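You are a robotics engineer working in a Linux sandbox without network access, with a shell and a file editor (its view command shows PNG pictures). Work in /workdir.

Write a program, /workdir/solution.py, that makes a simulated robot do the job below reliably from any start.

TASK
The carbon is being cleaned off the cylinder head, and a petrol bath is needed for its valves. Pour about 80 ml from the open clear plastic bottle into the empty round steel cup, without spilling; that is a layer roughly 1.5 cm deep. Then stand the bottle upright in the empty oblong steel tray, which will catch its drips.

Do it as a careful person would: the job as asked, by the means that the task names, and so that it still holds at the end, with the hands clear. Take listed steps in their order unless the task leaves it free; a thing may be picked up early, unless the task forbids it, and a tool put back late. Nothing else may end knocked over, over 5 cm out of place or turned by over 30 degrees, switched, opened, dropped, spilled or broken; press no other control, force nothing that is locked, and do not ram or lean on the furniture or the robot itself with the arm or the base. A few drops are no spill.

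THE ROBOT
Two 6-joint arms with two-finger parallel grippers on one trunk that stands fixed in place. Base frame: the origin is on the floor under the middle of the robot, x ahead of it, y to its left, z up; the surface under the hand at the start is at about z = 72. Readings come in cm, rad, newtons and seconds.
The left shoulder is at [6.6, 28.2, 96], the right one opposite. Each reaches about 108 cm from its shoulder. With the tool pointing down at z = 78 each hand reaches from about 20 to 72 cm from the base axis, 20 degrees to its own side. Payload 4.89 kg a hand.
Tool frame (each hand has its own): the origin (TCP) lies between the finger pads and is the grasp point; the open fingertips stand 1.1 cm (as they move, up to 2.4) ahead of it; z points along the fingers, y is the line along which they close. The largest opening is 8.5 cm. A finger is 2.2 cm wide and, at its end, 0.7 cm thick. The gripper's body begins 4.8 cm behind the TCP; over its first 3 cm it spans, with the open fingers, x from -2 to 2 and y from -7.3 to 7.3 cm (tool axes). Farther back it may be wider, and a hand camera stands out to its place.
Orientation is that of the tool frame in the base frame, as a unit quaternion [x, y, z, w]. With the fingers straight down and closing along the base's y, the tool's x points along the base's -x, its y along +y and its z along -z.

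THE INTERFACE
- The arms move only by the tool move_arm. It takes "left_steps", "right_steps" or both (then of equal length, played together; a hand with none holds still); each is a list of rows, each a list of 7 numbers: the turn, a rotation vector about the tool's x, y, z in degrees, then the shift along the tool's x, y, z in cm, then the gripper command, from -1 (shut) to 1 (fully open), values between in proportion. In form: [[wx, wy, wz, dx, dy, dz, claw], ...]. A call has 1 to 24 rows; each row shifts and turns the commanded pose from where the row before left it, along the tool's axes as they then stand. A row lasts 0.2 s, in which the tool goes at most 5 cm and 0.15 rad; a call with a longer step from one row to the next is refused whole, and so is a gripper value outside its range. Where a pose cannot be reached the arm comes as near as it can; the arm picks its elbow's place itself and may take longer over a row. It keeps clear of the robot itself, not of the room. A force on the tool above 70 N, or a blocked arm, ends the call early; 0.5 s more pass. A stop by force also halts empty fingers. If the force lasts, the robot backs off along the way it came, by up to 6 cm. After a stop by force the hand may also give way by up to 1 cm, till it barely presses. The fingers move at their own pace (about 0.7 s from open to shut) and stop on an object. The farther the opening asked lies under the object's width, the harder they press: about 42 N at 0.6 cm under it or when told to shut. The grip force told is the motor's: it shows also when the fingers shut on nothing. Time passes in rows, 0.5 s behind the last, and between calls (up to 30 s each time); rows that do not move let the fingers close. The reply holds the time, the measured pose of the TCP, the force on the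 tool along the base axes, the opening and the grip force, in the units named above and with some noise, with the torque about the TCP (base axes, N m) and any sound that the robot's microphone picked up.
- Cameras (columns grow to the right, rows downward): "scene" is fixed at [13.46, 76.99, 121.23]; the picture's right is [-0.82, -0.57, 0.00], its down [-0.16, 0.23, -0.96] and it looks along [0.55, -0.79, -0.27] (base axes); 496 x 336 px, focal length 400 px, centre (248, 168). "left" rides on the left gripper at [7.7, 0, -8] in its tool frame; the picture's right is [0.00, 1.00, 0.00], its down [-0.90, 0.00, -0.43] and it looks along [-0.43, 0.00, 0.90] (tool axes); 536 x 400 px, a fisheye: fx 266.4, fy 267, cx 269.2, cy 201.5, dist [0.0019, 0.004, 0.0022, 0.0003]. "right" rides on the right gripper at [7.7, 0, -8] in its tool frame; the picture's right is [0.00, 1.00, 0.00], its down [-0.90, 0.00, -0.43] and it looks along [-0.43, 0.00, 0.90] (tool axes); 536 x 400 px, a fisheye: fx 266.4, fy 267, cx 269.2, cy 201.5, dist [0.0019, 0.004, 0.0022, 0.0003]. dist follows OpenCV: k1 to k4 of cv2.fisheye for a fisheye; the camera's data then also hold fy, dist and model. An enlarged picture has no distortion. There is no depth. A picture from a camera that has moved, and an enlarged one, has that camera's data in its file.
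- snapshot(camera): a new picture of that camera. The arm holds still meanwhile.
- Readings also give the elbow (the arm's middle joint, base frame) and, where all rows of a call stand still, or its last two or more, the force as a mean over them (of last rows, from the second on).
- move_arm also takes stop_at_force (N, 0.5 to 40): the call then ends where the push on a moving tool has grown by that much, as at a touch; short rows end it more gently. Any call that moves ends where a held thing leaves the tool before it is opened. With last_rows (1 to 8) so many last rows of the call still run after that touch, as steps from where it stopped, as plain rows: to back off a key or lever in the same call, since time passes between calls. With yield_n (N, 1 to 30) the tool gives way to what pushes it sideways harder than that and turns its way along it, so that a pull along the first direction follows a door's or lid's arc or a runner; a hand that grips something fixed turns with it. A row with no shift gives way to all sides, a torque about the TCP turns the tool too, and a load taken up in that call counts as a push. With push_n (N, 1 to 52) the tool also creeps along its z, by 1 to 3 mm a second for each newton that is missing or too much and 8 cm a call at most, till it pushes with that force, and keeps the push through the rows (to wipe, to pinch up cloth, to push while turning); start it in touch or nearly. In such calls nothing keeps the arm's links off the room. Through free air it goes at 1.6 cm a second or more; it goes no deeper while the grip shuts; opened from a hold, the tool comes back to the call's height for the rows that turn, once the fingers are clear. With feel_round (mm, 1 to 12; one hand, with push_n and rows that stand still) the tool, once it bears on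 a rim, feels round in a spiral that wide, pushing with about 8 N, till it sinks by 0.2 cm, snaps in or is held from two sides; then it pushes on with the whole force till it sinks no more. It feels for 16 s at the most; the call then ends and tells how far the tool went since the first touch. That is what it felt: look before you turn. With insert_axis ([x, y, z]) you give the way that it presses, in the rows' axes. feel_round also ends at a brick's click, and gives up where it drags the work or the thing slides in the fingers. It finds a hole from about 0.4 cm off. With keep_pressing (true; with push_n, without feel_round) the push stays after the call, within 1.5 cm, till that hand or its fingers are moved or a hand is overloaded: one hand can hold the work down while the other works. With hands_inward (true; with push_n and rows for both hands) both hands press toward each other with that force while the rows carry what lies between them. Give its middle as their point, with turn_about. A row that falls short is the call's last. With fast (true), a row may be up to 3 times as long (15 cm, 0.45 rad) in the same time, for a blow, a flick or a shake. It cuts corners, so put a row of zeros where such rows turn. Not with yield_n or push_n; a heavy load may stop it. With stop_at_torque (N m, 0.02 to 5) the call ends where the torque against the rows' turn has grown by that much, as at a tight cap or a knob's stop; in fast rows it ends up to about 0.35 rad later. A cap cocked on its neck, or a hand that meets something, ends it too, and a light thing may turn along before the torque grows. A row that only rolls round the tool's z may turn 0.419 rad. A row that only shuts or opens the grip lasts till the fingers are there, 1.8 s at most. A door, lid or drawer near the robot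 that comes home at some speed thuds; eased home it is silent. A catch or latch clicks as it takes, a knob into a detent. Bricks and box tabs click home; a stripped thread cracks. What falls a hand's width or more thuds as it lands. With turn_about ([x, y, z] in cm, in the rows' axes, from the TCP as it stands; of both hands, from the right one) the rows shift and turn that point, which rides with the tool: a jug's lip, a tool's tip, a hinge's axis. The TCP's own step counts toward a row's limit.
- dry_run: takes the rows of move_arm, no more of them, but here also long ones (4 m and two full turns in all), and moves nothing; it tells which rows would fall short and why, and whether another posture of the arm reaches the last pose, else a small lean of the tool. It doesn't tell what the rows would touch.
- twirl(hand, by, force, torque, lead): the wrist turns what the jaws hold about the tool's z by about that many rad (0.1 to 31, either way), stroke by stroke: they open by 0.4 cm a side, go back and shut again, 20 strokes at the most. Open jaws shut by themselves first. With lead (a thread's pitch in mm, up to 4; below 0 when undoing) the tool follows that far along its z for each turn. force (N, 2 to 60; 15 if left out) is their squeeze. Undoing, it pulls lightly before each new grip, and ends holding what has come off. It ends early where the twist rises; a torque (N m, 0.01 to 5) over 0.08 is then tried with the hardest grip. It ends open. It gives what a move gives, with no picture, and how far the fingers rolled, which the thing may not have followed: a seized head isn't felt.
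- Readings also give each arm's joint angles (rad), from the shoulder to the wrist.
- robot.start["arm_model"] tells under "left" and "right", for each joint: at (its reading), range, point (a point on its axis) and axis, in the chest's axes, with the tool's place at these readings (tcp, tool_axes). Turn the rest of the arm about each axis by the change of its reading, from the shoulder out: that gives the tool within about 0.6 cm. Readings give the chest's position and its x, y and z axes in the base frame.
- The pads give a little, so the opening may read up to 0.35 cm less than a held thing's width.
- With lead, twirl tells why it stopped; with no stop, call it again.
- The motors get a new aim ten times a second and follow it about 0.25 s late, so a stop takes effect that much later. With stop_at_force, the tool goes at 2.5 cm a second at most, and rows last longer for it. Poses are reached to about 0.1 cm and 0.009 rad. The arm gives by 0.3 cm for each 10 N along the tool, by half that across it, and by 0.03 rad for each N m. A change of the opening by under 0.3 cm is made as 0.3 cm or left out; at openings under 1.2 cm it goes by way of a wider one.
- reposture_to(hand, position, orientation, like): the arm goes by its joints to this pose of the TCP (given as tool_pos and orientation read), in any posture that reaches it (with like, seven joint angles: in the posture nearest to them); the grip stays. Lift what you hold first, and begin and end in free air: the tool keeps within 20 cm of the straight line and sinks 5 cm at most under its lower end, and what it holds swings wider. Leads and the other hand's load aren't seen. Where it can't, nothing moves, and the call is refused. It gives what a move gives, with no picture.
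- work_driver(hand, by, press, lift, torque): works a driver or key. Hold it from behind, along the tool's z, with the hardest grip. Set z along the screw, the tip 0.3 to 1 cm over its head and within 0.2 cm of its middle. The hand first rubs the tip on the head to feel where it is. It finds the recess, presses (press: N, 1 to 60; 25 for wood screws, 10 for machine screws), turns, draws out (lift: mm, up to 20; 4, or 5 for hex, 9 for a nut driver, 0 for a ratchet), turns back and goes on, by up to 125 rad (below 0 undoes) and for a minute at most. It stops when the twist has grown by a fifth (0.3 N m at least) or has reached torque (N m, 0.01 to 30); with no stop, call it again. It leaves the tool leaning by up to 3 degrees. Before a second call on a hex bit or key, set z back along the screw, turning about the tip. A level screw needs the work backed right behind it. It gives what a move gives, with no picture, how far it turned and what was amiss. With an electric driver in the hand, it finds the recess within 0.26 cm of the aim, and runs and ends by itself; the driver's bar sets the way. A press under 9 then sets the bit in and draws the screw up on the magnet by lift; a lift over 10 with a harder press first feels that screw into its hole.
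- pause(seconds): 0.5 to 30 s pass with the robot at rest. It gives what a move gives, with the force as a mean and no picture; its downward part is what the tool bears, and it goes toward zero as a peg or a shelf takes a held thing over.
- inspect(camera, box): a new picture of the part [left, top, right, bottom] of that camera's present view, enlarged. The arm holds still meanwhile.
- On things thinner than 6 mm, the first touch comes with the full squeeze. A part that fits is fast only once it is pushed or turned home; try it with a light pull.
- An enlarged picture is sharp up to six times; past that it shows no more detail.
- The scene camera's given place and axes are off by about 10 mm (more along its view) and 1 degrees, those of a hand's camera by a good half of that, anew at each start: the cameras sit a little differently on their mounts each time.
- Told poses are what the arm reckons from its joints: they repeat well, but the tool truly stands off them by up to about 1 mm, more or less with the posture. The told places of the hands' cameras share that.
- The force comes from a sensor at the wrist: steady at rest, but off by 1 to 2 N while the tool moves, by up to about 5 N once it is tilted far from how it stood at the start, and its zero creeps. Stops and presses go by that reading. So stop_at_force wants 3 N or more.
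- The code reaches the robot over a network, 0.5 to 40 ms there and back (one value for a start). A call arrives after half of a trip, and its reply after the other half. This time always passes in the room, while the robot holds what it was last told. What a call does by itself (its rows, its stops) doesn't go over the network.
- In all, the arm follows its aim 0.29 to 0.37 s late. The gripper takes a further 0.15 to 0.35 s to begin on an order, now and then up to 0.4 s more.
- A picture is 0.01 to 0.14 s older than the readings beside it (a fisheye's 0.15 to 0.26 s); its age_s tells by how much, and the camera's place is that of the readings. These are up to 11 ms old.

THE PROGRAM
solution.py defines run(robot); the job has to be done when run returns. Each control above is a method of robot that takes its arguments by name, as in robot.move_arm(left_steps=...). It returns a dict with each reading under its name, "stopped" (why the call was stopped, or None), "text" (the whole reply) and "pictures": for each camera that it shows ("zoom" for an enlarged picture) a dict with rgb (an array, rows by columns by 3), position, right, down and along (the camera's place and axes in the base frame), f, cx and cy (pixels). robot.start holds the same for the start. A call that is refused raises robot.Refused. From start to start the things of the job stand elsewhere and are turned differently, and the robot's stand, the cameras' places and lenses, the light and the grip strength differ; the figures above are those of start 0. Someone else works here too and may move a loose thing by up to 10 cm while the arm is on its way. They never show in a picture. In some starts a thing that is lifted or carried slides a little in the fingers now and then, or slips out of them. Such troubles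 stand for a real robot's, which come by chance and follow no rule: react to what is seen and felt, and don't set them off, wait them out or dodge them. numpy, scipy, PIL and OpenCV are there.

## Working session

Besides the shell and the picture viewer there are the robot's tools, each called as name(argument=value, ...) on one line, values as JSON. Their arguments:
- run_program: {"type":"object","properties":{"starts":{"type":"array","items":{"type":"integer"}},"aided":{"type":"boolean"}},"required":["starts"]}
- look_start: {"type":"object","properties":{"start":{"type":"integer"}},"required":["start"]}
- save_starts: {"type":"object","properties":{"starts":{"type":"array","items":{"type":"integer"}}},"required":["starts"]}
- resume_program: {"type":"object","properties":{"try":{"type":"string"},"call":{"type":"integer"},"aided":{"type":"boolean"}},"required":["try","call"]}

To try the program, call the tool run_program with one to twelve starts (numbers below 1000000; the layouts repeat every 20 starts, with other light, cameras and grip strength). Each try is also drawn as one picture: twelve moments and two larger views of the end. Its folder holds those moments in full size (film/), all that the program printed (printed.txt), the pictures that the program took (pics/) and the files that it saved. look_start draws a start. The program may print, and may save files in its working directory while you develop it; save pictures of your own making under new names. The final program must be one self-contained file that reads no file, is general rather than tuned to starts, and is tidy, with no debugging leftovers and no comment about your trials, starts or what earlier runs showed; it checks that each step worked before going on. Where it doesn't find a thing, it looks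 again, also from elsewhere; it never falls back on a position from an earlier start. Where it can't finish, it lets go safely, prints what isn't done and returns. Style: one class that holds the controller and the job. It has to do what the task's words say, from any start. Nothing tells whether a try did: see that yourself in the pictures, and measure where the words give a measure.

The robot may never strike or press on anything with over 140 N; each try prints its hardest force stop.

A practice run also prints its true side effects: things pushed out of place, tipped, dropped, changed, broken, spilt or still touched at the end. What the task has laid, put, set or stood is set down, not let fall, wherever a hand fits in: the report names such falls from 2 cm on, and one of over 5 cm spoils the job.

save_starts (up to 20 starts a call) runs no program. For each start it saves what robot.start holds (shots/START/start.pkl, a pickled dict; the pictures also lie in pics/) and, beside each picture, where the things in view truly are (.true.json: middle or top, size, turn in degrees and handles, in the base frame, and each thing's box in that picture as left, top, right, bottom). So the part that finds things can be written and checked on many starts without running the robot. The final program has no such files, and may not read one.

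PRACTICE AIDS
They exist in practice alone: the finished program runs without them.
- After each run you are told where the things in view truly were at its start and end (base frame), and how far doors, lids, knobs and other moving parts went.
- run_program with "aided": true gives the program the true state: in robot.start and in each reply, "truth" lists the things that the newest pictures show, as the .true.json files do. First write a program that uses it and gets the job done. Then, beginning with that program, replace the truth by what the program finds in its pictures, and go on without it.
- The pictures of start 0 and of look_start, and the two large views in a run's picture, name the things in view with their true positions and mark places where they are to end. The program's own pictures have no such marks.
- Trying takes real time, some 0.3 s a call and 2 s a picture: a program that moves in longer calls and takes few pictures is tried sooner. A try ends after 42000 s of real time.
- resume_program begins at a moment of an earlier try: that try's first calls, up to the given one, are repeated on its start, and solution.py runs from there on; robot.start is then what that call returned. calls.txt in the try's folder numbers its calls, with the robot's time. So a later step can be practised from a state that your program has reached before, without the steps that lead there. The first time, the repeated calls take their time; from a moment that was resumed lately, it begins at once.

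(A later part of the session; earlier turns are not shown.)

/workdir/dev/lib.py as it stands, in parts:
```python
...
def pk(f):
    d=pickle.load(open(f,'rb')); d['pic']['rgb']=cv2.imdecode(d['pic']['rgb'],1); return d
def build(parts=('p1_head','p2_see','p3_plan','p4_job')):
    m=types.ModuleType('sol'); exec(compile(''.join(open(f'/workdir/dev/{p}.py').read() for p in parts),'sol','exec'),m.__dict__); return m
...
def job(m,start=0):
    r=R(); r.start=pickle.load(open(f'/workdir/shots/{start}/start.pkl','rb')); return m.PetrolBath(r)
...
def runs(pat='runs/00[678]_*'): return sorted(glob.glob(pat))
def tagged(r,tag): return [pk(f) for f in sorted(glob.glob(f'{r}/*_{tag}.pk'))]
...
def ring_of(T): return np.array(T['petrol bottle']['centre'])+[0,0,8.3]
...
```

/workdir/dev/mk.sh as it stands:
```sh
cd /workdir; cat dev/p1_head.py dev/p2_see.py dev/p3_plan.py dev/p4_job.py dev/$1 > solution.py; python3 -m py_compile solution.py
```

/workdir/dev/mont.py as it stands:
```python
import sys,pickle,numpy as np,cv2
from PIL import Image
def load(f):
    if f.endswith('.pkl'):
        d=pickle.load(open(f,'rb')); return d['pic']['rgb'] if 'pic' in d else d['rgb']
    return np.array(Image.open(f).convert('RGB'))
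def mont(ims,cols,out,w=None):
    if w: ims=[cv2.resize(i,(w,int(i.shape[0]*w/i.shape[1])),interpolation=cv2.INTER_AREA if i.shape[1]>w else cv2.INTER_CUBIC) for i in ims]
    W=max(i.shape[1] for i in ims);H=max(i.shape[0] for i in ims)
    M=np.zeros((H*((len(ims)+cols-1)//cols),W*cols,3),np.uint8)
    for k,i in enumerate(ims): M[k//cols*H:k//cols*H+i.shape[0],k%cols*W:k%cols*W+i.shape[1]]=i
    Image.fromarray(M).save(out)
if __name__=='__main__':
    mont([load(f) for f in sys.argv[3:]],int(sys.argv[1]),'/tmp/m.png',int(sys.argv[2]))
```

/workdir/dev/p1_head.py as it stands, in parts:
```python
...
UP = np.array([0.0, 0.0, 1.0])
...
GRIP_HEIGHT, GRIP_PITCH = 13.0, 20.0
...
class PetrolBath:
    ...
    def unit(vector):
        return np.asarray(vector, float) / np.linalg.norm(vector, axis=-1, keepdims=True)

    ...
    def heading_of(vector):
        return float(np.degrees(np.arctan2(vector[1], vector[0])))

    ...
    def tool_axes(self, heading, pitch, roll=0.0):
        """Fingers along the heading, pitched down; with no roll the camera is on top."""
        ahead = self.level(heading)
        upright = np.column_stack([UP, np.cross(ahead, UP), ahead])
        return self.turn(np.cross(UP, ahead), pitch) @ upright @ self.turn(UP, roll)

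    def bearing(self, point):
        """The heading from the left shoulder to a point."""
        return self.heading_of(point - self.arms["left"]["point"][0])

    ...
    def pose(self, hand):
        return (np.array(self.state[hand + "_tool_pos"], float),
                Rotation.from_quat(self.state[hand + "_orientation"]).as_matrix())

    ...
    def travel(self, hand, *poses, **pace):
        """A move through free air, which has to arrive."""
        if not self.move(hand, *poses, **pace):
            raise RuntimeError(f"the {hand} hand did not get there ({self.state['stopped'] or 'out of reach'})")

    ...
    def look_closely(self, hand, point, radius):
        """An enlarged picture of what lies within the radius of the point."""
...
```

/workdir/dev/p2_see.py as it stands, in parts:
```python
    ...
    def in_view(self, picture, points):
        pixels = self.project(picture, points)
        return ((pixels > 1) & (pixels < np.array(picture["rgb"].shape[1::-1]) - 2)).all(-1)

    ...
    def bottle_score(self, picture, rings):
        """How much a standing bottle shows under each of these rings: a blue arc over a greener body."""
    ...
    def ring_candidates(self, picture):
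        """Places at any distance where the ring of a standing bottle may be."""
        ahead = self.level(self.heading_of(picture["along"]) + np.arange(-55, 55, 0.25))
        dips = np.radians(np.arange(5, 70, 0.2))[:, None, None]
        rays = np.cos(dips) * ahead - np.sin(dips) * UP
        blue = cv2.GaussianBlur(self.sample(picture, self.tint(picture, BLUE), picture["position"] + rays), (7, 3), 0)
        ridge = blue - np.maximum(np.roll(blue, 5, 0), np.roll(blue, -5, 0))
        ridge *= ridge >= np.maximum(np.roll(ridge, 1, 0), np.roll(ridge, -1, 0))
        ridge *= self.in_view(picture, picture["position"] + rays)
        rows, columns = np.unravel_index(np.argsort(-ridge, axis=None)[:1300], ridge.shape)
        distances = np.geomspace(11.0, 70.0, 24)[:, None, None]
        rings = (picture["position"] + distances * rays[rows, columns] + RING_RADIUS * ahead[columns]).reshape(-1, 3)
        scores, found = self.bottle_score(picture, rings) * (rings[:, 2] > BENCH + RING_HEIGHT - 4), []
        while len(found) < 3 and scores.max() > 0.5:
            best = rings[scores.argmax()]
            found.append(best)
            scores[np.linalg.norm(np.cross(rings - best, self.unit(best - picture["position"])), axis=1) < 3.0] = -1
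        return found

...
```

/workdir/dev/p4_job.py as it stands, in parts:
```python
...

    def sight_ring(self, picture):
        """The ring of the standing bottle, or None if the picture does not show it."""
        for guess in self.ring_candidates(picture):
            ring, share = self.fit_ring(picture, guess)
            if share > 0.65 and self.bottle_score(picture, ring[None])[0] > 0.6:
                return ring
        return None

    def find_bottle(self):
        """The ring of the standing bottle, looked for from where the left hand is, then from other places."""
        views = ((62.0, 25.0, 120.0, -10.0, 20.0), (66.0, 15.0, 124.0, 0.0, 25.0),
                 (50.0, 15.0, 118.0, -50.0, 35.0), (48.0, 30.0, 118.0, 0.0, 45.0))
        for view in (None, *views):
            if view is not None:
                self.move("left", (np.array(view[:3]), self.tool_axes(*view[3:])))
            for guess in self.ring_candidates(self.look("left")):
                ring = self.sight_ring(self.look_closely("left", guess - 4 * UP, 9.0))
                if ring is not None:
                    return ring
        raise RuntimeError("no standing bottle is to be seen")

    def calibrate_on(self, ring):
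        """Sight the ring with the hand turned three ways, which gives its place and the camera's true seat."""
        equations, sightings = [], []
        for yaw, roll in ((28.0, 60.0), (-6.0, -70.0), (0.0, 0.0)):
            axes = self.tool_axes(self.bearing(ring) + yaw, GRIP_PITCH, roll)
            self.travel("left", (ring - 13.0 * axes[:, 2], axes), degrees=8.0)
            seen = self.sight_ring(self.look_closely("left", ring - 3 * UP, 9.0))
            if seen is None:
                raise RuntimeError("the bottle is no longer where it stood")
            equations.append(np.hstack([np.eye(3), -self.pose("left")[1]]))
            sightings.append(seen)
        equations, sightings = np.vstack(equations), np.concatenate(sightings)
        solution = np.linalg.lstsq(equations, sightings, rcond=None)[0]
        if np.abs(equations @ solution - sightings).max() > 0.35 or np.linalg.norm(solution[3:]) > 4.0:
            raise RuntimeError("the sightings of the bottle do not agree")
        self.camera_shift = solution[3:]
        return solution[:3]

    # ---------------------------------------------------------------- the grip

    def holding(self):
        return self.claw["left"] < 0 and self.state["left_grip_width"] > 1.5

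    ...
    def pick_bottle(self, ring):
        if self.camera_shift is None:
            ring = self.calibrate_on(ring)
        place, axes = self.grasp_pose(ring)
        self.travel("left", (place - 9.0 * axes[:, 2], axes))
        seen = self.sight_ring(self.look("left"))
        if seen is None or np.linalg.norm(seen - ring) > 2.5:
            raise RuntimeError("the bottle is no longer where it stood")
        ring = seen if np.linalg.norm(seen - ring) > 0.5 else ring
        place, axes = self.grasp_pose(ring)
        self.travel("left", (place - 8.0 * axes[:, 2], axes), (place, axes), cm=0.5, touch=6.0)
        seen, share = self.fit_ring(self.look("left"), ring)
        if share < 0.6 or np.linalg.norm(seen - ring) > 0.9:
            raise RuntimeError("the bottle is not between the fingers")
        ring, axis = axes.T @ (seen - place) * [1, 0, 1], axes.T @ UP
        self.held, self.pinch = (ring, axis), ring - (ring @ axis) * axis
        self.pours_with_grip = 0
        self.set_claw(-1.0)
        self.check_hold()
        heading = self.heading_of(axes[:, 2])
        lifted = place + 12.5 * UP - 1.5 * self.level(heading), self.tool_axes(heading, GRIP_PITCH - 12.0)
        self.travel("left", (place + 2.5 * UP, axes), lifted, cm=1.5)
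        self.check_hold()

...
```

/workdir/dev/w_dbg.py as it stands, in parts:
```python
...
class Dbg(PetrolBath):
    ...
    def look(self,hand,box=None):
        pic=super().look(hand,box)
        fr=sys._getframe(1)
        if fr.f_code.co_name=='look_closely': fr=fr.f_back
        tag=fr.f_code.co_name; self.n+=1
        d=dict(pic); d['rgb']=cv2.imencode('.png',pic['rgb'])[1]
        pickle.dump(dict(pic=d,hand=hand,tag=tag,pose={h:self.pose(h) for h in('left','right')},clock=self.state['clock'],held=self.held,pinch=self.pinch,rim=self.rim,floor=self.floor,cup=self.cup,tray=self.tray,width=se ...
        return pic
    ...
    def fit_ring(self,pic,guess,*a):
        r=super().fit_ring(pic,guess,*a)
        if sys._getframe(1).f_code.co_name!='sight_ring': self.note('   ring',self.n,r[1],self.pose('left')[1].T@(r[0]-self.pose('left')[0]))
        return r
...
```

View /tmp/m.png

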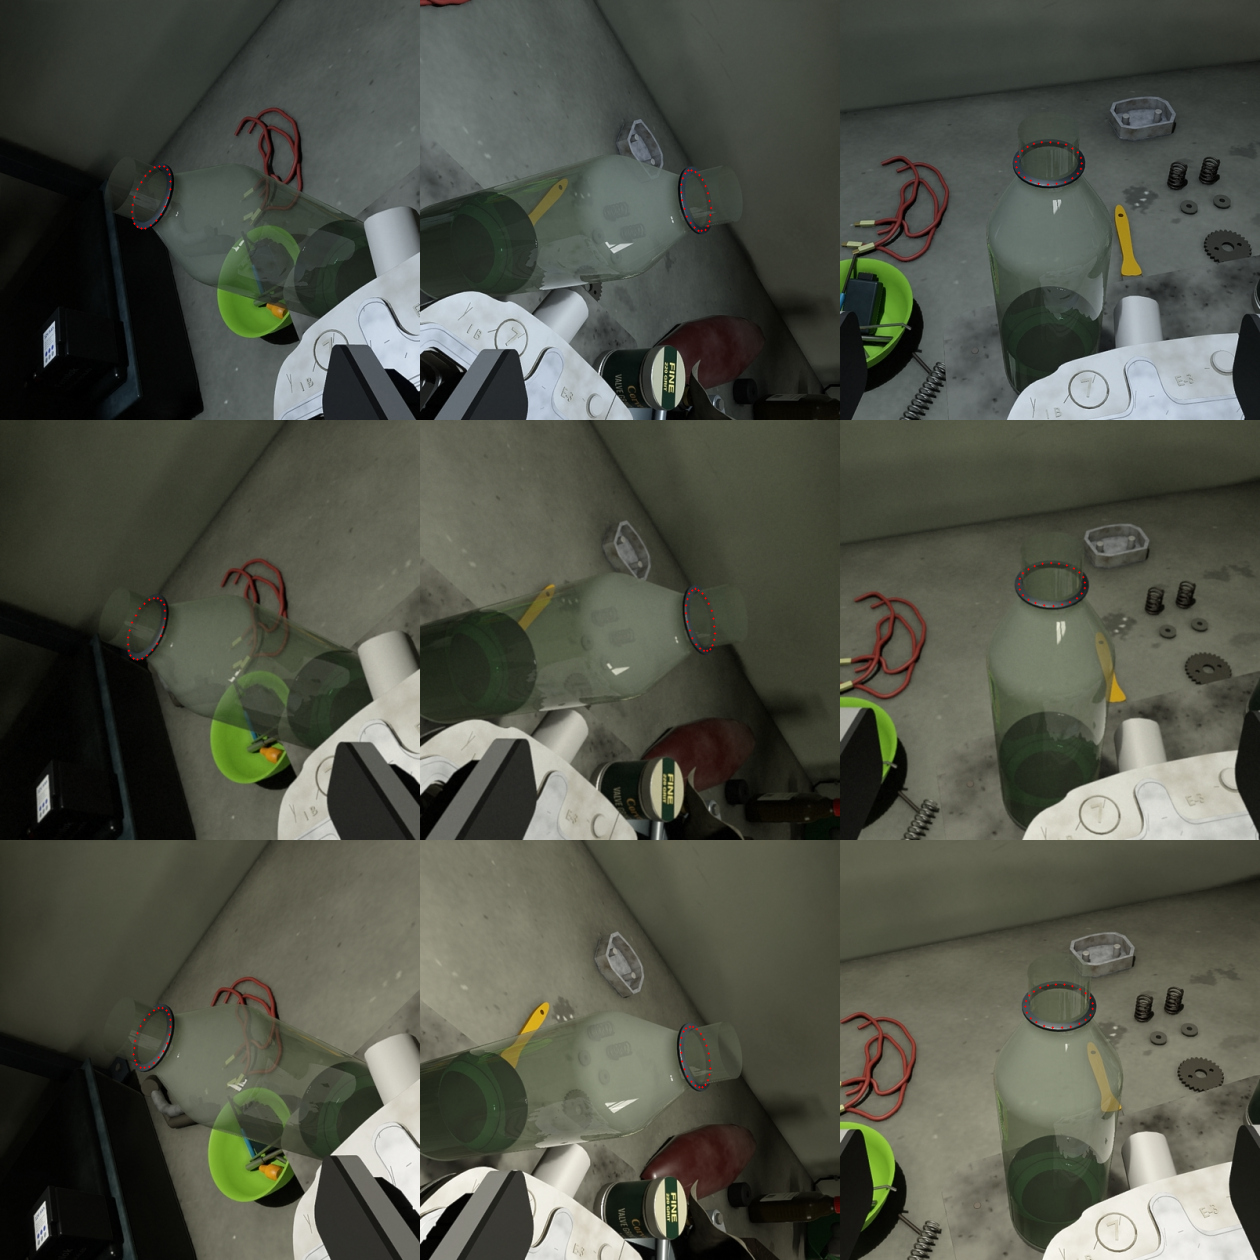

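```bash
cd /workdir; cat > dev/e6.py <<'E'
import sys; sys.path.insert(0,'/workdir/dev')
from lib import *
from scipy.optimize import least_squares
m=build(); j=job(m)
for r,true in(('runs/009_start40',[96.6,21.1,109.3]),('runs/009_start41',[91.6,16.1,109.3]),('runs/009_start42',[91.6,11.1,109.3])):
    ds=tagged(r,'calibrate_on'); S=[]
    for d in ds:
        p=d['pic']; ring=j.sight_ring(p); P,R=d['pose']['left']
        if abs(j.heading_of(R[:,2])-j.bearing(np.array(true))-28)<3: S=[]
        if ring is None: print('none',d['clock']); S=[None]*5; continue
        S.append((ring,R,j.unit(ring-p['position'])))
        if len(S)==3:
            out=[]
            for w in(1,.3,.15,.05):
                A=[];b=[]
                for s,R,ray in S:
                    W=np.eye(3)-(1-w)*np.outer(ray,ray); A.append(W@np.hstack([np.eye(3),-R])); b.append(W@s)
                A=np.vstack(A);b=np.concatenate(b); x=np.linalg.lstsq(A,b,rcond=None)[0]
                out.append(f"{x[:3]-true} {x[3:]} {np.abs(A@x-b).max():.2f}")
            print(r[-2:],' | '.join(out))
E
python3 dev/e6.py
```

```text
40 [ 1.22 -0.4  -0.32] [0.08 0.21 1.75] 0.57 | [ 0.15  0.05 -0.12] [-0.2  -0.01  0.68] 0.18 | [ 0.03  0.1  -0.09] [-0.24 -0.04  0.55] 0.08 | [-0.01  0.12 -0.09] [-0.26 -0.05  0.54] 0.04
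40 [ 0.97 -0.32 -0.3 ] [0.04 0.16 1.49] 0.40 | [ 0.14 -0.02 -0.14] [-0.19  0.02  0.66] 0.14 | [ 0.05  0.02 -0.12] [-0.21  0.    0.56] 0.07 | [ 0.02  0.03 -0.12] [-0.22 -0.    0.53] 0.02
40 [ 0.61 -0.23 -0.21] [0.   0.17 1.05] 0.38 | [-0.13  0.08 -0.07] [-0.21  0.02  0.3 ] 0.12 | [-0.22  0.12 -0.06] [-0.23 -0.    0.21] 0.05 | [-0.25  0.14 -0.05] [-0.24 -0.01  0.19] 0.03
40 [ 0.67 -0.29 -0.29] [-0.02  0.22  1.11] 0.42 | [-0.11  0.04 -0.14] [-0.23  0.05  0.32] 0.14 | [-0.21  0.08 -0.12] [-0.26  0.03  0.22] 0.06 | [-0.24  0.1  -0.11] [-0.27  0.03  0.2 ] 0.02
40 [ 0.69 -0.29 -0.23] [0.02 0.21 1.15] 0.40 | [-0.06  0.04 -0.09] [-0.19  0.04  0.4 ] 0.12 | [-0.15  0.08 -0.08] [-0.21  0.02  0.31] 0.06 | [-0.18  0.09 -0.07] [-0.23  0.02  0.3 ] 0.04
40 [ 0.88 -0.31 -0.27] [0.02 0.18 1.35] 0.46 | [-0.09  0.06 -0.08] [-0.24  0.    0.38] 0.15 | [-0.2   0.1  -0.06] [-0.27 -0.02  0.27] 0.07 | [-0.24  0.12 -0.06] [-0.29 -0.03  0.25] 0.03
none 100.7
none 112.2
40 [ 1.66 -0.5  -0.32] [0.31 0.23 2.08] 0.63 | [ 0.46  0.01 -0.1 ] [-0.02 -0.02  0.87] 0.20 | [ 0.31  0.07 -0.07] [-0.06 -0.05  0.73] 0.09 | [ 0.27  0.09 -0.06] [-0.09 -0.06  0.71] 0.04
40 [ 0.52 -0.31 -0.22] [-0.05  0.23  0.99] 0.43 | [-0.34  0.05 -0.05] [-0.29  0.05  0.12] 0.13 | [-0.44  0.09 -0.04] [-0.32  0.03  0.02] 0.07 | [-0.47  0.11 -0.03] [-0.33  0.02  0.01] 0.04
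41 [ 1.08 -0.42 -0.26] [-0.01 -0.05  0.58] 0.53 | [ 0.06  0.07 -0.05] [-0.29 -0.25 -0.47] 0.17 | [-0.06  0.13 -0.03] [-0.33 -0.28 -0.59] 0.08 | [-0.1   0.15 -0.02] [-0.36 -0.29 -0.58] 0.05
41 [ 0.17 -0.1   0.03] [-0.17 -0.2  -0.52] 0.20 | [-0.16  0.08  0.09] [-0.27 -0.28 -0.87] 0.07 | [-0.21  0.11  0.1 ] [-0.29 -0.29 -0.92] 0.03 | [-0.22  0.11  0.1 ] [-0.29 -0.3  -0.93] 0.02
42 [-0.37  0.1   0.06] [-0.4   0.04 -1.03] 0.18 | [ 0.01 -0.   -0.03] [-0.3   0.05 -0.65] 0.07 | [ 0.04 -0.01 -0.04] [-0.29  0.06 -0.61] 0.05 | [ 0.05 -0.02 -0.04] [-0.29  0.06 -0.59] 0.03
```

```bash
cd /workdir; cat > dev/e7.py <<'E'
import sys; sys.path.insert(0,'/workdir/dev')
from lib import *
m=build(); j=job(m); ims=[]
for r in runs(sys.argv[1]):
  for tag in('calibrate_on','find_bottle','pick_bottle'):
    for d in tagged(r,tag):
        p=d['pic']
        if p.get('model')=='fisheye' and tag=='find_bottle': continue
        out=[]
        for g in j.ring_candidates(p):
            q,sh=j.fit_ring(p,g); out.append((q.round(1).tolist(),round(sh,2),round(float(j.bottle_score(p,q[None])[0]),2)))
        ok=[o for o in out if o[1]>.65 and o[2]>.6]
        if not ok or out[0][1]<.75 or out[0][2]<.7:
            print(r[-7:],tag,d['clock'],out)
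            if not ok: ims.append(p['rgb'])
if ims: mont(ims[:9],3,'/tmp/m.png',420)
E
python3 dev/e7.py 'runs/009*'
```

```text
start40 calibrate_on 9.8 [([95.7, 20.5, 109.9], 0.85, 0.65), ([105.0, 24.6, 96.0], 0.39, 0.42), ([96.3, 35.1, 102.5], 0.46, 0.16)]
start40 calibrate_on 17.1 [([96.4, 21.2, 109.4], 0.97, 0.65), ([93.9, 30.7, 107.2], 0.44, 0.55), ([96.5, 31.1, 97.6], 0.46, 0.18)]
start40 calibrate_on 25.0 [([95.8, 20.6, 109.7], 0.82, 0.66), ([110.0, 27.6, 90.8], 0.47, 0.54), ([103.5, 39.9, 105.1], 0.5, 0.27)]
start40 calibrate_on 32.2 [([96.4, 21.2, 109.4], 0.99, 0.63), ([95.8, 30.9, 99.2], 0.39, 0.24), ([93.9, 30.8, 107.5], 0.4, 0.46)]
start40 calibrate_on 40.1 [([95.9, 20.7, 109.7], 0.88, 0.64), ([108.2, 26.7, 92.8], 0.5, 0.41), ([96.1, 30.1, 110.5], 0.46, 0.12)]
start40 calibrate_on 47.3 [([96.4, 21.2, 109.4], 0.97, 0.62), ([93.8, 27.2, 110.5], 0.46, -0.29), ([90.7, 21.6, 109.6], 0.39, 0.21)]
start40 calibrate_on 55.1 [([95.9, 20.7, 109.7], 0.85, 0.64), ([97.7, 19.9, 103.8], 0.4, -0.16), ([88.4, 22.2, 112.4], 0.43, 0.26)]
start40 calibrate_on 62.4 [([96.5, 21.2, 109.3], 0.97, 0.63), ([95.2, 31.4, 106.2], 0.36, 0.42), ([96.6, 31.0, 97.9], 0.38, 0.34)]
start40 calibrate_on 70.4 [([95.9, 20.7, 109.7], 0.83, 0.66), ([109.5, 27.6, 91.5], 0.47, 0.41), ([102.5, 38.8, 106.0], 0.38, 0.4)]
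start40 calibrate_on 77.7 [([96.4, 21.2, 109.4], 0.97, 0.64), ([95.5, 31.8, 105.9], 0.32, 0.25), ([95.6, 30.9, 99.3], 0.44, 0.36)]
start40 calibrate_on 85.6 [([95.8, 20.6, 109.8], 0.83, 0.67), ([107.3, 26.5, 93.7], 0.53, 0.17), ([87.7, 21.5, 113.1], 0.46, 0.17)]
start40 calibrate_on 92.8 [([96.5, 21.1, 109.3], 0.96, 0.64), ([92.1, 29.5, 105.6], 0.39, 0.34), ([95.3, 31.1, 106.2], 0.39, 0.43)]
start40 calibrate_on 100.7 [([88.7, 16.4, 115.0], 0.46, -0.04), ([96.9, 19.5, 104.9], 0.44, -0.17), ([103.3, 46.4, 94.4], 0.47, 0.45)]
start40 calibrate_on 112.2 [([88.9, 16.6, 114.5], 0.47, -0.07), ([101.0, 22.0, 100.4], 0.44, 0.15), ([93.0, 26.2, 112.5], 0.43, -0.11)]
start40 calibrate_on 123.8 [([95.7, 20.5, 109.9], 0.82, 0.67), ([97.9, 20.0, 103.4], 0.46, -0.14), ([96.1, 34.6, 103.0], 0.49, 0.39)]
start40 calibrate_on 131.0 [([96.5, 21.2, 109.3], 0.99, 0.64), ([108.8, 33.3, 93.5], 0.46, 0.61), ([96.0, 30.8, 98.6], 0.36, 0.4)]
start40 calibrate_on 139.2 [([95.8, 20.7, 109.8], 0.82, 0.62), ([98.9, 20.6, 102.7], 0.5, -0.11), ([86.2, 19.5, 116.7], 0.47, 0.22)]
start40 find_bottle 105.8 [([96.0, 20.7, 109.7], 1.0, 0.59)]
start40 find_bottle 105.8 [([95.1, 26.6, 101.8], 0.39, 0.23)]
start40 find_bottle 105.8 [([88.8, 30.5, 112.6], 0.43, 0.55), ([97.5, 41.7, 107.8], 0.56, 0.26)]
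start40 find_bottle 117.6 [([106.6, 26.1, 99.4], 0.49, 0.43)]
start40 find_bottle 117.6 []
start40 find_bottle 117.6 [([84.5, 5.1, 113.7], 0.57, 0.26), ([98.2, 4.1, 100.3], 0.43, 0.27)]
start41 calibrate_on 9.1 [([91.6, 15.6, 109.4], 0.75, 0.65), ([91.0, 13.4, 106.2], 0.39, -0.15), ([96.7, 25.0, 92.9], 0.43, 0.3)]
start41 calibrate_on 26.2 [([92.1, 15.9, 109.1], 0.75, 0.64), ([104.6, 31.9, 82.7], 0.38, 0.56), ([103.5, 21.2, 92.3], 0.32, 0.53)]
start41 find_bottle 21.6 [([76.6, 26.1, 121.0], 0.51, 0.39), ([95.6, 28.5, 103.9], 0.31, 0.43), ([101.8, 28.8, 92.7], 0.38, 0.02)]
start41 find_bottle 21.6 [([92.2, 15.7, 109.2], 0.99, 0.55), ([76.3, 26.1, 121.5], 0.47, 0.44), ([80.8, 18.6, 116.6], 0.39, -0.07)]
start41 find_bottle 21.6 [([67.7, 16.7, 134.7], 0.49, 0.03), ([92.8, 15.6, 108.6], 0.64, 0.5), ([94.7, 28.2, 106.9], 0.53, 0.54)]
start41 pick_bottle 39.6 [([113.7, -59.7, 95.6], 0.39, 0.54), ([91.3, 3.5, 104.2], 0.4, 0.06), ([99.9, -19.7, 90.8], 0.43, 0.34)]
start42 calibrate_on 10.0 [([92.4, 11.0, 109.2], 0.96, 0.65)]
start42 pick_bottle 23.5 [([95.2, -16.2, 93.9], 0.56, 0.61), ([87.2, 6.6, 113.3], 0.43, -0.07)]
```

View /tmp/m.png

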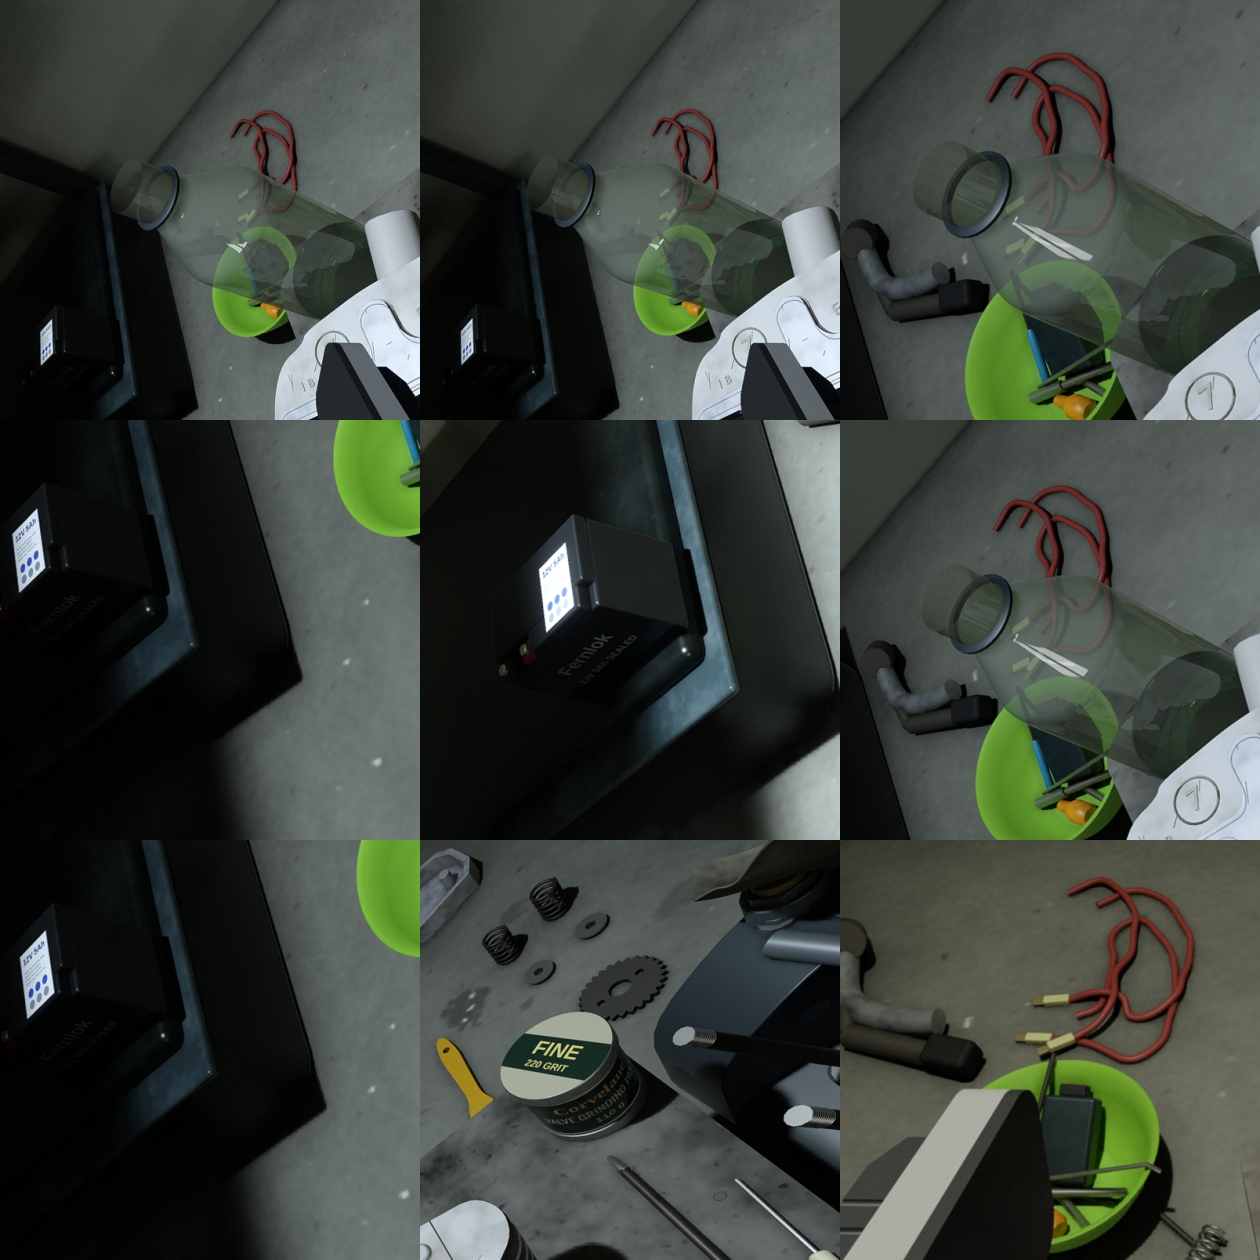

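```bash
cd /workdir; python3 - <<'E'
p=open('dev/p2_see.py').read()
old=p[p.index("        while len(found) < 3 and scores.max() > 0.5:"):p.index("        return found")]
new='''        while len(found) < 6 and scores.max() > 0.45:
            best = rings[scores.argmax()]
            found.append(best)
            ray = best - picture["position"]
            aside, along = np.cross(rings - best, self.unit(ray)), (rings - best) @ ray / (ray @ ray)
            scores[(np.linalg.norm(aside, axis=1) < 2.5) & (np.abs(along) < 0.3)] = -1
'''
open('dev/p2_see.py','w').write(p.replace(old,new))
p=open('dev/p4_job.py').read()
old=p[p.index("    def sight_ring(self, picture):"):p.index("    def find_bottle(self):")]
new='''    def sight_ring(self, picture, *guesses):
        """The ring of the standing bottle, or None if the picture does not show it."""
        best, best_score = None, 1.25
        for guess in (*guesses, *self.ring_candidates(picture)):
            ring, share = self.fit_ring(picture, guess)
            score = share + self.bottle_score(picture, ring[None])[0]
            if share > 0.65 and score > best_score:
                best, best_score = ring, score
        return best

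'''
p=p.replace(old,new)
old=p[p.index("    def calibrate_on(self, ring):"):p.index("    # ---------------------------------------------------------------- the grip")]
new='''    def calibrate_on(self, ring):
        """Sight the ring with the hand turned three ways, which gives its place and the camera's true seat."""
        equations, sightings = [], []
        for yaw, roll in ((28.0, 60.0), (-6.0, -70.0), (0.0, 0.0)):
            axes = self.tool_axes(self.bearing(ring) + yaw, GRIP_PITCH, roll)
            self.travel("left", (ring - 13.0 * axes[:, 2], axes), degrees=8.0)
            picture = self.look_closely("left", ring - 3 * UP, 9.0)
            seen = self.sight_ring(picture, ring)
            if seen is None:
                raise RuntimeError("the bottle is no longer where it stood")
            ray = self.unit(seen - picture["position"])
            weights = np.eye(3) - 0.8 * np.outer(ray, ray)      # a ring's direction shows better than its distance
            equations.append(weights @ np.hstack([np.eye(3), -self.pose("left")[1]]))
            sightings.append(weights @ seen)
        equations, sightings = np.vstack(equations), np.concatenate(sightings)
        solution = np.linalg.lstsq(equations, sightings, rcond=None)[0]
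        if np.abs(equations @ solution - sightings).max() > 0.25 or np.linalg.norm(solution[3:]) > 4.0:
            raise RuntimeError("the sightings of the bottle do not agree")
        self.camera_shift = solution[3:]
        return solution[:3]

'''
p=p.replace(old,new)
p=p.replace('''        seen = self.sight_ring(self.look("left"))
''','''        seen = self.sight_ring(self.look("left"), ring)
''')
p=p.replace('''self.sight_ring(self.look_closely("left", guess - 4 * UP, 9.0))''','''self.sight_ring(self.look_closely("left", guess - 4 * UP, 9.0), guess)''')
open('dev/p4_job.py','w').write(p)
E
cat > dev/e7.py <<'E'
import sys; sys.path.insert(0,'/workdir/dev')
from lib import *
from multiprocessing import Pool
m=build(); j=job(m)
TR={'40':[96.6,21.1,109.3],'41':[91.6,16.1,109.3],'42':[91.6,11.1,109.3]}
def one(f):
    d=pk(f); p=d['pic']
    true=ring_of(d['truth']) if 'truth' in d else np.array(TR[f.split('/')[1][-2:]])
    if 'truth' not in d and d['tray'] is not None and d['held'] is not None: return None
    vis=j.in_view(p,true[None])[0] and (true-p['position'])@p['along']>0
    out=[]
    for g in j.ring_candidates(p):
        q,sh=j.fit_ring(p,g); out.append((np.linalg.norm(g-true),np.linalg.norm(q-true),sh,float(j.bottle_score(p,q[None])[0]),np.linalg.norm(np.cross(g-true,j.unit(true-p['position'])))))
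    return f,vis,p.get('model')=='fisheye',np.array(out).reshape(-1,5)
fs=[f for t in('far','farz','roll','calibrate_on','find_bottle') for f in sorted(glob.glob(f'runs/00[6789]*/*_{t}.pk'))]
res=[r for r in Pool(8).map(one,fs) if r]
tr=[];fa=[]
for f,vis,fe,o in res:
    if fe:
        k=[i for i in range(len(o)) if o[i,4]<3]
        if vis and k[:1]!=[0]: print('wide rank',f,k,len(o))
        continue
    good=o[o[:,1]<3.5]; bad=o[o[:,1]>=3.5]
    if vis:
        if len(good): tr.append(good[(good[:,2]+good[:,3]).argmax(),2:4])
        else: print('miss',f)
    fa+=list(bad[:,2:4])
tr=np.array(tr);fa=np.array(fa)
print(len(tr),'true share min',np.sort(tr[:,0])[:6],'sum',np.sort(tr.sum(1))[:6]); print(len(fa),'false share',np.sort(fa[:,0])[-6:],'sum',np.sort(fa.sum(1))[-6:], fa[(fa[:,0]>.6)])
E
nproc; time python3 dev/e7.py
```

```text
2
wide rank runs/009_start41/008_find_bottle.pk [1, 2] 6
132 true share min [0.64 0.75 0.75 0.81 0.83 0.83] sum [1.14 1.39 1.4  1.47 1.47 1.49]
425 false share [0.65 0.65 0.68 0.68 0.69 0.69] sum [1.11 1.12 1.12 1.12 1.18 1.23] [[0.64 0.05]
 [0.61 0.05]
 [0.69 0.06]
 [0.68 0.23]
 [0.64 0.14]
 [0.65 0.25]
 [0.68 0.25]
 [0.64 0.43]
 [0.62 0.03]
 [0.69 0.54]
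 [0.65 0.12]
 [0.62 0.49]]
real	0m21.998s
user	0m36.281s
sys	0m6.898s
```

```bash
cd /workdir; sed -i 's/best, best_score = None, 1.25/best, best_score = None, 1.3/' dev/p4_job.py; sh dev/mk.sh w_dbg.py
```

```text
(no output)
```

run_program(starts=[40,43,44,45,46,47,48,49])

```text
start 40: the program ran to its end; ended at 108 s after 134 calls; force stops 0; side effects: none; picture: runs/010_start40/film.png
truly, at the start (base frame, cm): petrol bottle middle [96.6, 21.1, 101.0], turned -90.0 degrees; steel rinsing cup middle [65.2, 29.7, 75.8], turned -21.0 degrees; wash tray top [51.0, -11.0, 72.3], turned -89.0 degrees; cylinder head middle [85.0, 18.3, 96.0], turned -90.0 degrees; T-handle scraper middle [83.2, 4.9, 91.4], turned 177.0 degrees
truly, at the end (base frame, cm): petrol bottle middle [51.3, -11.4, 82.4], turned -115.0 degrees; steel rinsing cup middle [65.2, 29.7, 75.8], turned -21.0 degrees; wash tray top [51.0, -11.0, 72.3], turned -89.0 degrees; steel wash tray middle [51.0, -11.0, 74.1], turned -90.0 degrees; T-handle scraper middle [83.2, 4.9, 91.4], turned 177.0 degrees; cream-handled pick middle [83.5, 2.3, 91.3], turned -6.0 degrees
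truly, parts that move: scooter wheel turns from 0 (shut) to 360 (open) degrees: 0 at the start, 0 to 0 on the way, 0 at the end
The cup holds about 85 ml, 1.54 cm deep.
The bottle stands in the tray.

start 43: the program ran to its end; ended at 105 s after 119 calls; force stops 0; side effects: none; picture: runs/010_start43/film.png
truly, at the start (base frame, cm): petrol bottle middle [91.6, 16.1, 101.0], turned -90.0 degrees; steel rinsing cup middle [32.3, 14.5, 75.8], turned 22.0 degrees; wash tray top [46.0, -16.0, 72.3], turned -88.0 degrees; cylinder head middle [80.0, 13.3, 96.0], turned -90.0 degrees; T-handle scraper middle [78.2, -0.1, 91.4], turned 177.0 degrees; cream-handled pick middle [78.5, -2.7, 91.3], turned -6.0 degrees; narrow oily rag middle [76.7, -20.4, 90.1], its own corners [[69.1, -21.5, 88.7], [76.2, -28.1, 89.6], [83.7, -19.7, 92.1], [76.3, -13.1, 91.6]], 76% lying open; small rag middle [74.8, -30.3, 89.8], its own corners [[68.7, -27.3, 89.1], [70.9, -34.7, 87.7], [80.9, -33.4, 90.9], [79.0, -25.5, 90.1]], 79% lying open; steel wash tray middle [46.0, -16.0, 74.1], turned -90.0 degrees
truly, at the end (base frame, cm): petrol bottle middle [45.2, -16.1, 82.4], turned -120.0 degrees; steel rinsing cup middle [32.3, 14.5, 75.8], turned 22.0 degrees; wash tray top [46.0, -16.0, 72.3], turned -89.0 degrees; steel wash tray middle [46.0, -16.0, 74.1], turned -90.0 degrees; T-handle scraper middle [78.2, -0.1, 91.4], turned 177.0 degrees; cream-handled pick middle [78.5, -2.7, 91.3], turned -6.0 degrees
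The cup holds about 80 ml, 1.46 cm deep.
The bottle stands in the tray.

start 44: the program ran to its end; ended at 119 s after 141 calls; force stops 0; side effects: none; picture: runs/010_start44/film.png
truly, at the start (base frame, cm): petrol bottle middle [91.6, 16.1, 101.0], turned -90.0 degrees; steel rinsing cup middle [38.6, 12.4, 75.8], turned 120.0 degrees; wash tray top [46.0, -16.0, 72.3], turned -88.0 degrees; cylinder head middle [80.0, 13.3, 96.0], turned -90.0 degrees; narrow oily rag middle [76.7, -20.4, 90.1], its own corners [[69.1, -21.5, 88.7], [76.2, -28.1, 89.6], [83.7, -19.7, 92.1], [76.3, -13.1, 91.6]], 76% lying open; T-handle scraper middle [78.2, -0.1, 91.4], turned 177.0 degrees; small rag middle [74.8, -30.3, 89.8], its own corners [[68.7, -27.3, 89.1], [70.9, -34.7, 87.7], [80.9, -33.4, 90.9], [79.0, -25.5, 90.1]], 79% lying open; cream-handled pick middle [78.5, -2.7, 91.3], turned -6.0 degrees; large oily rag middle [88.0, -23.9, 93.0], its own corners [[80.7, -33.1, 89.7], [91.8, -34.9, 89.6], [100.3, -13.8, 92.7], [78.6, -18.8, 90.6]], 29% lying open; scooter wheel middle [73.5, 66.2, 92.7], turned to 0.0 degrees (shut 0.0, open 360.0); steel wash tray middle [46.0, -16.0, 74.1], turned -90.0 degrees
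truly, at the end (base frame, cm): petrol bottle middle [45.8, -15.7, 82.4], turned -120.0 degrees; steel rinsing cup middle [38.6, 12.4, 75.8], turned 120.0 degrees; wash tray top [46.0, -16.0, 72.3], turned -88.0 degrees; T-handle scraper middle [78.2, -0.1, 91.4], turned 177.0 degrees; steel wash tray middle [46.0, -16.0, 74.1], turned -90.0 degrees; cream-handled pick middle [78.5, -2.7, 91.3], turned -6.0 degrees
truly, parts that move: scooter wheel turns from 0 (shut) to 360 (open) degrees: 0 at the start, 0 to 0 on the way, 0 at the end
The cup holds about 83 ml, 1.51 cm deep.
The bottle stands in the tray.

start 45: the program ran to its end; ended at 107 s after 116 calls; force stops 0; side effects: none; picture: runs/010_start45/film.png
truly, at the start (base frame, cm): petrol bottle middle [96.6, 11.1, 101.0], turned -90.0 degrees; steel rinsing cup middle [61.9, 13.0, 75.8], turned -140.0 degrees; wash tray top [51.0, -21.0, 72.3], turned -88.0 degrees; T-handle scraper middle [83.2, -5.1, 91.4], turned 177.0 degrees; cream-handled pick middle [83.5, -7.7, 91.3], turned -6.0 degrees; narrow oily rag middle [81.7, -25.4, 90.1], its own corners [[74.1, -26.5, 88.7], [81.2, -33.1, 89.6], [88.7, -24.7, 92.1], [81.3, -18.1, 91.6]], 76% lying open; small rag middle [79.8, -35.3, 89.8], its own corners [[73.7, -32.3, 89.1], [75.9, -39.7, 87.7], [85.9, -38.4, 90.9], [84.0, -30.5, 90.1]], 79% lying open; cylinder head middle [85.0, 8.3, 96.0], turned -90.0 degrees; steel wash tray middle [51.0, -21.0, 74.1], turned -90.0 degrees
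truly, at the end (base frame, cm): petrol bottle middle [49.6, -20.9, 82.4], turned -120.0 degrees; steel rinsing cup middle [61.9, 13.0, 75.8], turned -140.0 degrees; wash tray top [51.0, -21.0, 72.3], turned -89.0 degrees; steel wash tray middle [51.0, -21.0, 74.1], turned -90.0 degrees; T-handle scraper middle [83.2, -5.1, 91.4], turned 177.0 degrees; cream-handled pick middle [83.5, -7.7, 91.3], turned -6.0 degrees
truly, parts that move: scooter wheel turns from 0 (shut) to 360 (open) degrees: 0 at the start, 0 to 0 on the way, 0 at the end
The cup holds about 82 ml, 1.48 cm deep.
The bottle stands in the tray.

start 46: the program ran to its end; ended at 176 s after 198 calls; force stops 0; side effects: none; picture: runs/010_start46/film.png
truly, at the start (base frame, cm): petrol bottle middle [96.6, 21.1, 101.0], turned -90.0 degrees; steel rinsing cup middle [66.7, 17.9, 75.8], turned -62.0 degrees; wash tray top [51.0, -11.0, 72.3], turned -88.0 degrees; narrow oily rag middle [81.7, -15.4, 90.1], its own corners [[74.1, -16.5, 88.7], [81.2, -23.1, 89.6], [88.7, -14.7, 92.1], [81.3, -8.1, 91.6]], 76% lying open; small rag middle [79.8, -25.3, 89.8], its own corners [[73.7, -22.3, 89.1], [75.9, -29.7, 87.7], [85.9, -28.4, 90.9], [84.0, -20.5, 90.1]], 79% lying open; cylinder head middle [85.0, 18.3, 96.0], turned -90.0 degrees; T-handle scraper middle [83.2, 4.9, 91.4], turned 177.0 degrees; cream-handled pick middle [83.5, 2.3, 91.3], turned -6.0 degrees; bottle cap middle [50.0, 33.0, 72.8], turned -90.0 degrees; large intake valve middle [45.9, 43.0, 72.8], turned -90.0 degrees; small exhaust valve middle [45.9, 49.0, 72.7], turned -90.0 degrees; steel wash tray middle [51.0, -11.0, 74.1], turned -90.0 degrees
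truly, at the end (base frame, cm): petrol bottle middle [50.7, -10.8, 82.4], turned -115.0 degrees; steel rinsing cup middle [66.7, 17.9, 75.8], turned -62.0 degrees; wash tray top [51.0, -11.0, 72.3], turned -88.0 degrees; steel wash tray middle [51.0, -11.0, 74.1], turned -90.0 degrees; T-handle scraper middle [83.2, 4.9, 91.4], turned 177.0 degrees; cream-handled pick middle [83.5, 2.3, 91.3], turned -6.0 degrees; narrow oily rag middle [81.7, -15.4, 90.1], its own corners [[74.1, -16.5, 88.7], [81.2, -23.1, 89.6], [88.7, -14.7, 92.1], [81.3, -8.1, 91.6]], 76% lying open
Trouble: the bottle is no longer where it stood.
Trouble: the bottle is no longer where it stood.
Trouble: the bottle is no longer where it stood.
Trouble: the bottle is no longer where it stood.
Trouble: the bottle is no longer where it stood.
Trouble: the bottle is no longer where it stood.
The cup holds about 78 ml, 1.42 cm deep.
The bottle stands in the tray.

start 47: the program ran to its end; ended at 183 s after 254 calls; force stops 0; side effects: none; picture: runs/010_start47/film.png
truly, at the start (base frame, cm): petrol bottle middle [96.6, 16.1, 101.0], turned -90.0 degrees; steel rinsing cup middle [66.9, 15.2, 75.8], turned 91.0 degrees; wash tray top [51.0, -16.0, 72.3], turned -88.0 degrees; cylinder head middle [85.0, 13.3, 96.0], turned -90.0 degrees; T-handle scraper middle [83.2, -0.1, 91.4], turned 177.0 degrees; bottle cap middle [50.0, 28.0, 72.8], turned -90.0 degrees
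truly, at the end (base frame, cm): petrol bottle middle [47.2, -15.6, 82.4], turned -119.0 degrees; steel rinsing cup middle [66.9, 15.2, 75.8], turned 91.0 degrees; wash tray top [51.0, -16.0, 72.3], turned -88.0 degrees; cylinder head middle [85.0, 13.3, 96.0], turned -90.0 degrees; T-handle scraper middle [83.2, -0.1, 91.4], turned 177.0 degrees; cream-handled pick middle [83.5, -2.7, 91.3], turned -6.0 degrees
truly, parts that move: scooter wheel turns from 0 (shut) to 360 (open) degrees: 0 at the start, 0 to 0 on the way, 0 at the end
Trouble: the bottle is no longer where it stood.
The cup holds about 78 ml, 1.41 cm deep.
The bottle stands in the tray.

start 48: the program ran to its end; ended at 108 s after 122 calls; force stops 0; side effects: none; picture: runs/010_start48/film.png
truly, at the start (base frame, cm): petrol bottle middle [96.6, 11.1, 101.0], turned -90.0 degrees; steel rinsing cup middle [31.6, 12.7, 75.8], turned -135.0 degrees; wash tray top [51.0, -21.0, 72.3], turned -89.0 degrees; T-handle scraper middle [83.2, -5.1, 91.4], turned 177.0 degrees; narrow oily rag middle [81.7, -25.4, 90.1], its own corners [[74.1, -26.5, 88.7], [81.2, -33.1, 89.6], [88.7, -24.7, 92.1], [81.3, -18.1, 91.6]], 76% lying open; cylinder head middle [85.0, 8.3, 96.0], turned -90.0 degrees; small rag middle [79.8, -35.4, 89.8], its own corners [[73.7, -32.3, 89.1], [75.9, -39.7, 87.7], [85.9, -38.4, 90.9], [84.0, -30.5, 90.1]], 79% lying open; cream-handled pick middle [83.5, -7.7, 91.3], turned -6.0 degrees; steel wash tray middle [51.0, -21.0, 74.1], turned -90.0 degrees; bottle cap middle [50.0, 23.0, 72.8], turned -90.0 degrees
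truly, at the end (base frame, cm): petrol bottle middle [50.7, -20.3, 82.4], turned -117.0 degrees; steel rinsing cup middle [31.6, 12.7, 75.8], turned -135.0 degrees; wash tray top [51.0, -21.0, 72.3], turned -89.0 degrees; T-handle scraper middle [83.2, -5.1, 91.4], turned 177.0 degrees; steel wash tray middle [51.0, -21.0, 74.1], turned -90.0 degrees; cream-handled pick middle [83.5, -7.7, 91.3], turned -6.0 degrees
truly, parts that move: scooter wheel turns from 0 (shut) to 360 (open) degrees: 0 at the start, 0 to 0 on the way, 0 at the end
The cup holds about 78 ml, 1.42 cm deep.
The bottle stands in the tray.

start 49: the program ran to its end; ended at 102 s after 119 calls; force stops 0; side effects: none; picture: runs/010_start49/film.png
truly, at the start (base frame, cm): petrol bottle middle [91.6, 16.1, 101.0], turned -90.0 degrees; steel rinsing cup middle [53.3, 7.6, 75.8], turned -23.0 degrees; wash tray top [46.0, -16.0, 72.3], turned -89.0 degrees; cylinder head middle [80.0, 13.3, 96.0], turned -90.0 degrees; T-handle scraper middle [78.2, -0.1, 91.4], turned 177.0 degrees
truly, at the end (base frame, cm): petrol bottle middle [46.1, -16.5, 82.4], turned -120.0 degrees; steel rinsing cup middle [53.3, 7.6, 75.8], turned -23.0 degrees; wash tray top [46.0, -16.0, 72.3], turned -89.0 degrees; T-handle scraper middle [78.2, -0.1, 91.4], turned 177.0 degrees; steel wash tray middle [46.0, -16.0, 74.1], turned -90.0 degrees; cream-handled pick middle [78.5, -2.7, 91.3], turned -6.0 degrees; narrow oily rag middle [76.7, -20.4, 90.1], its own corners [[69.1, -21.5, 88.7], [76.2, -28.1, 89.6], [83.7, -19.7, 92.1], [76.3, -13.1, 91.6]], 76% lying open
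The cup holds about 87 ml, 1.57 cm deep.
The bottle stands in the tray.
```

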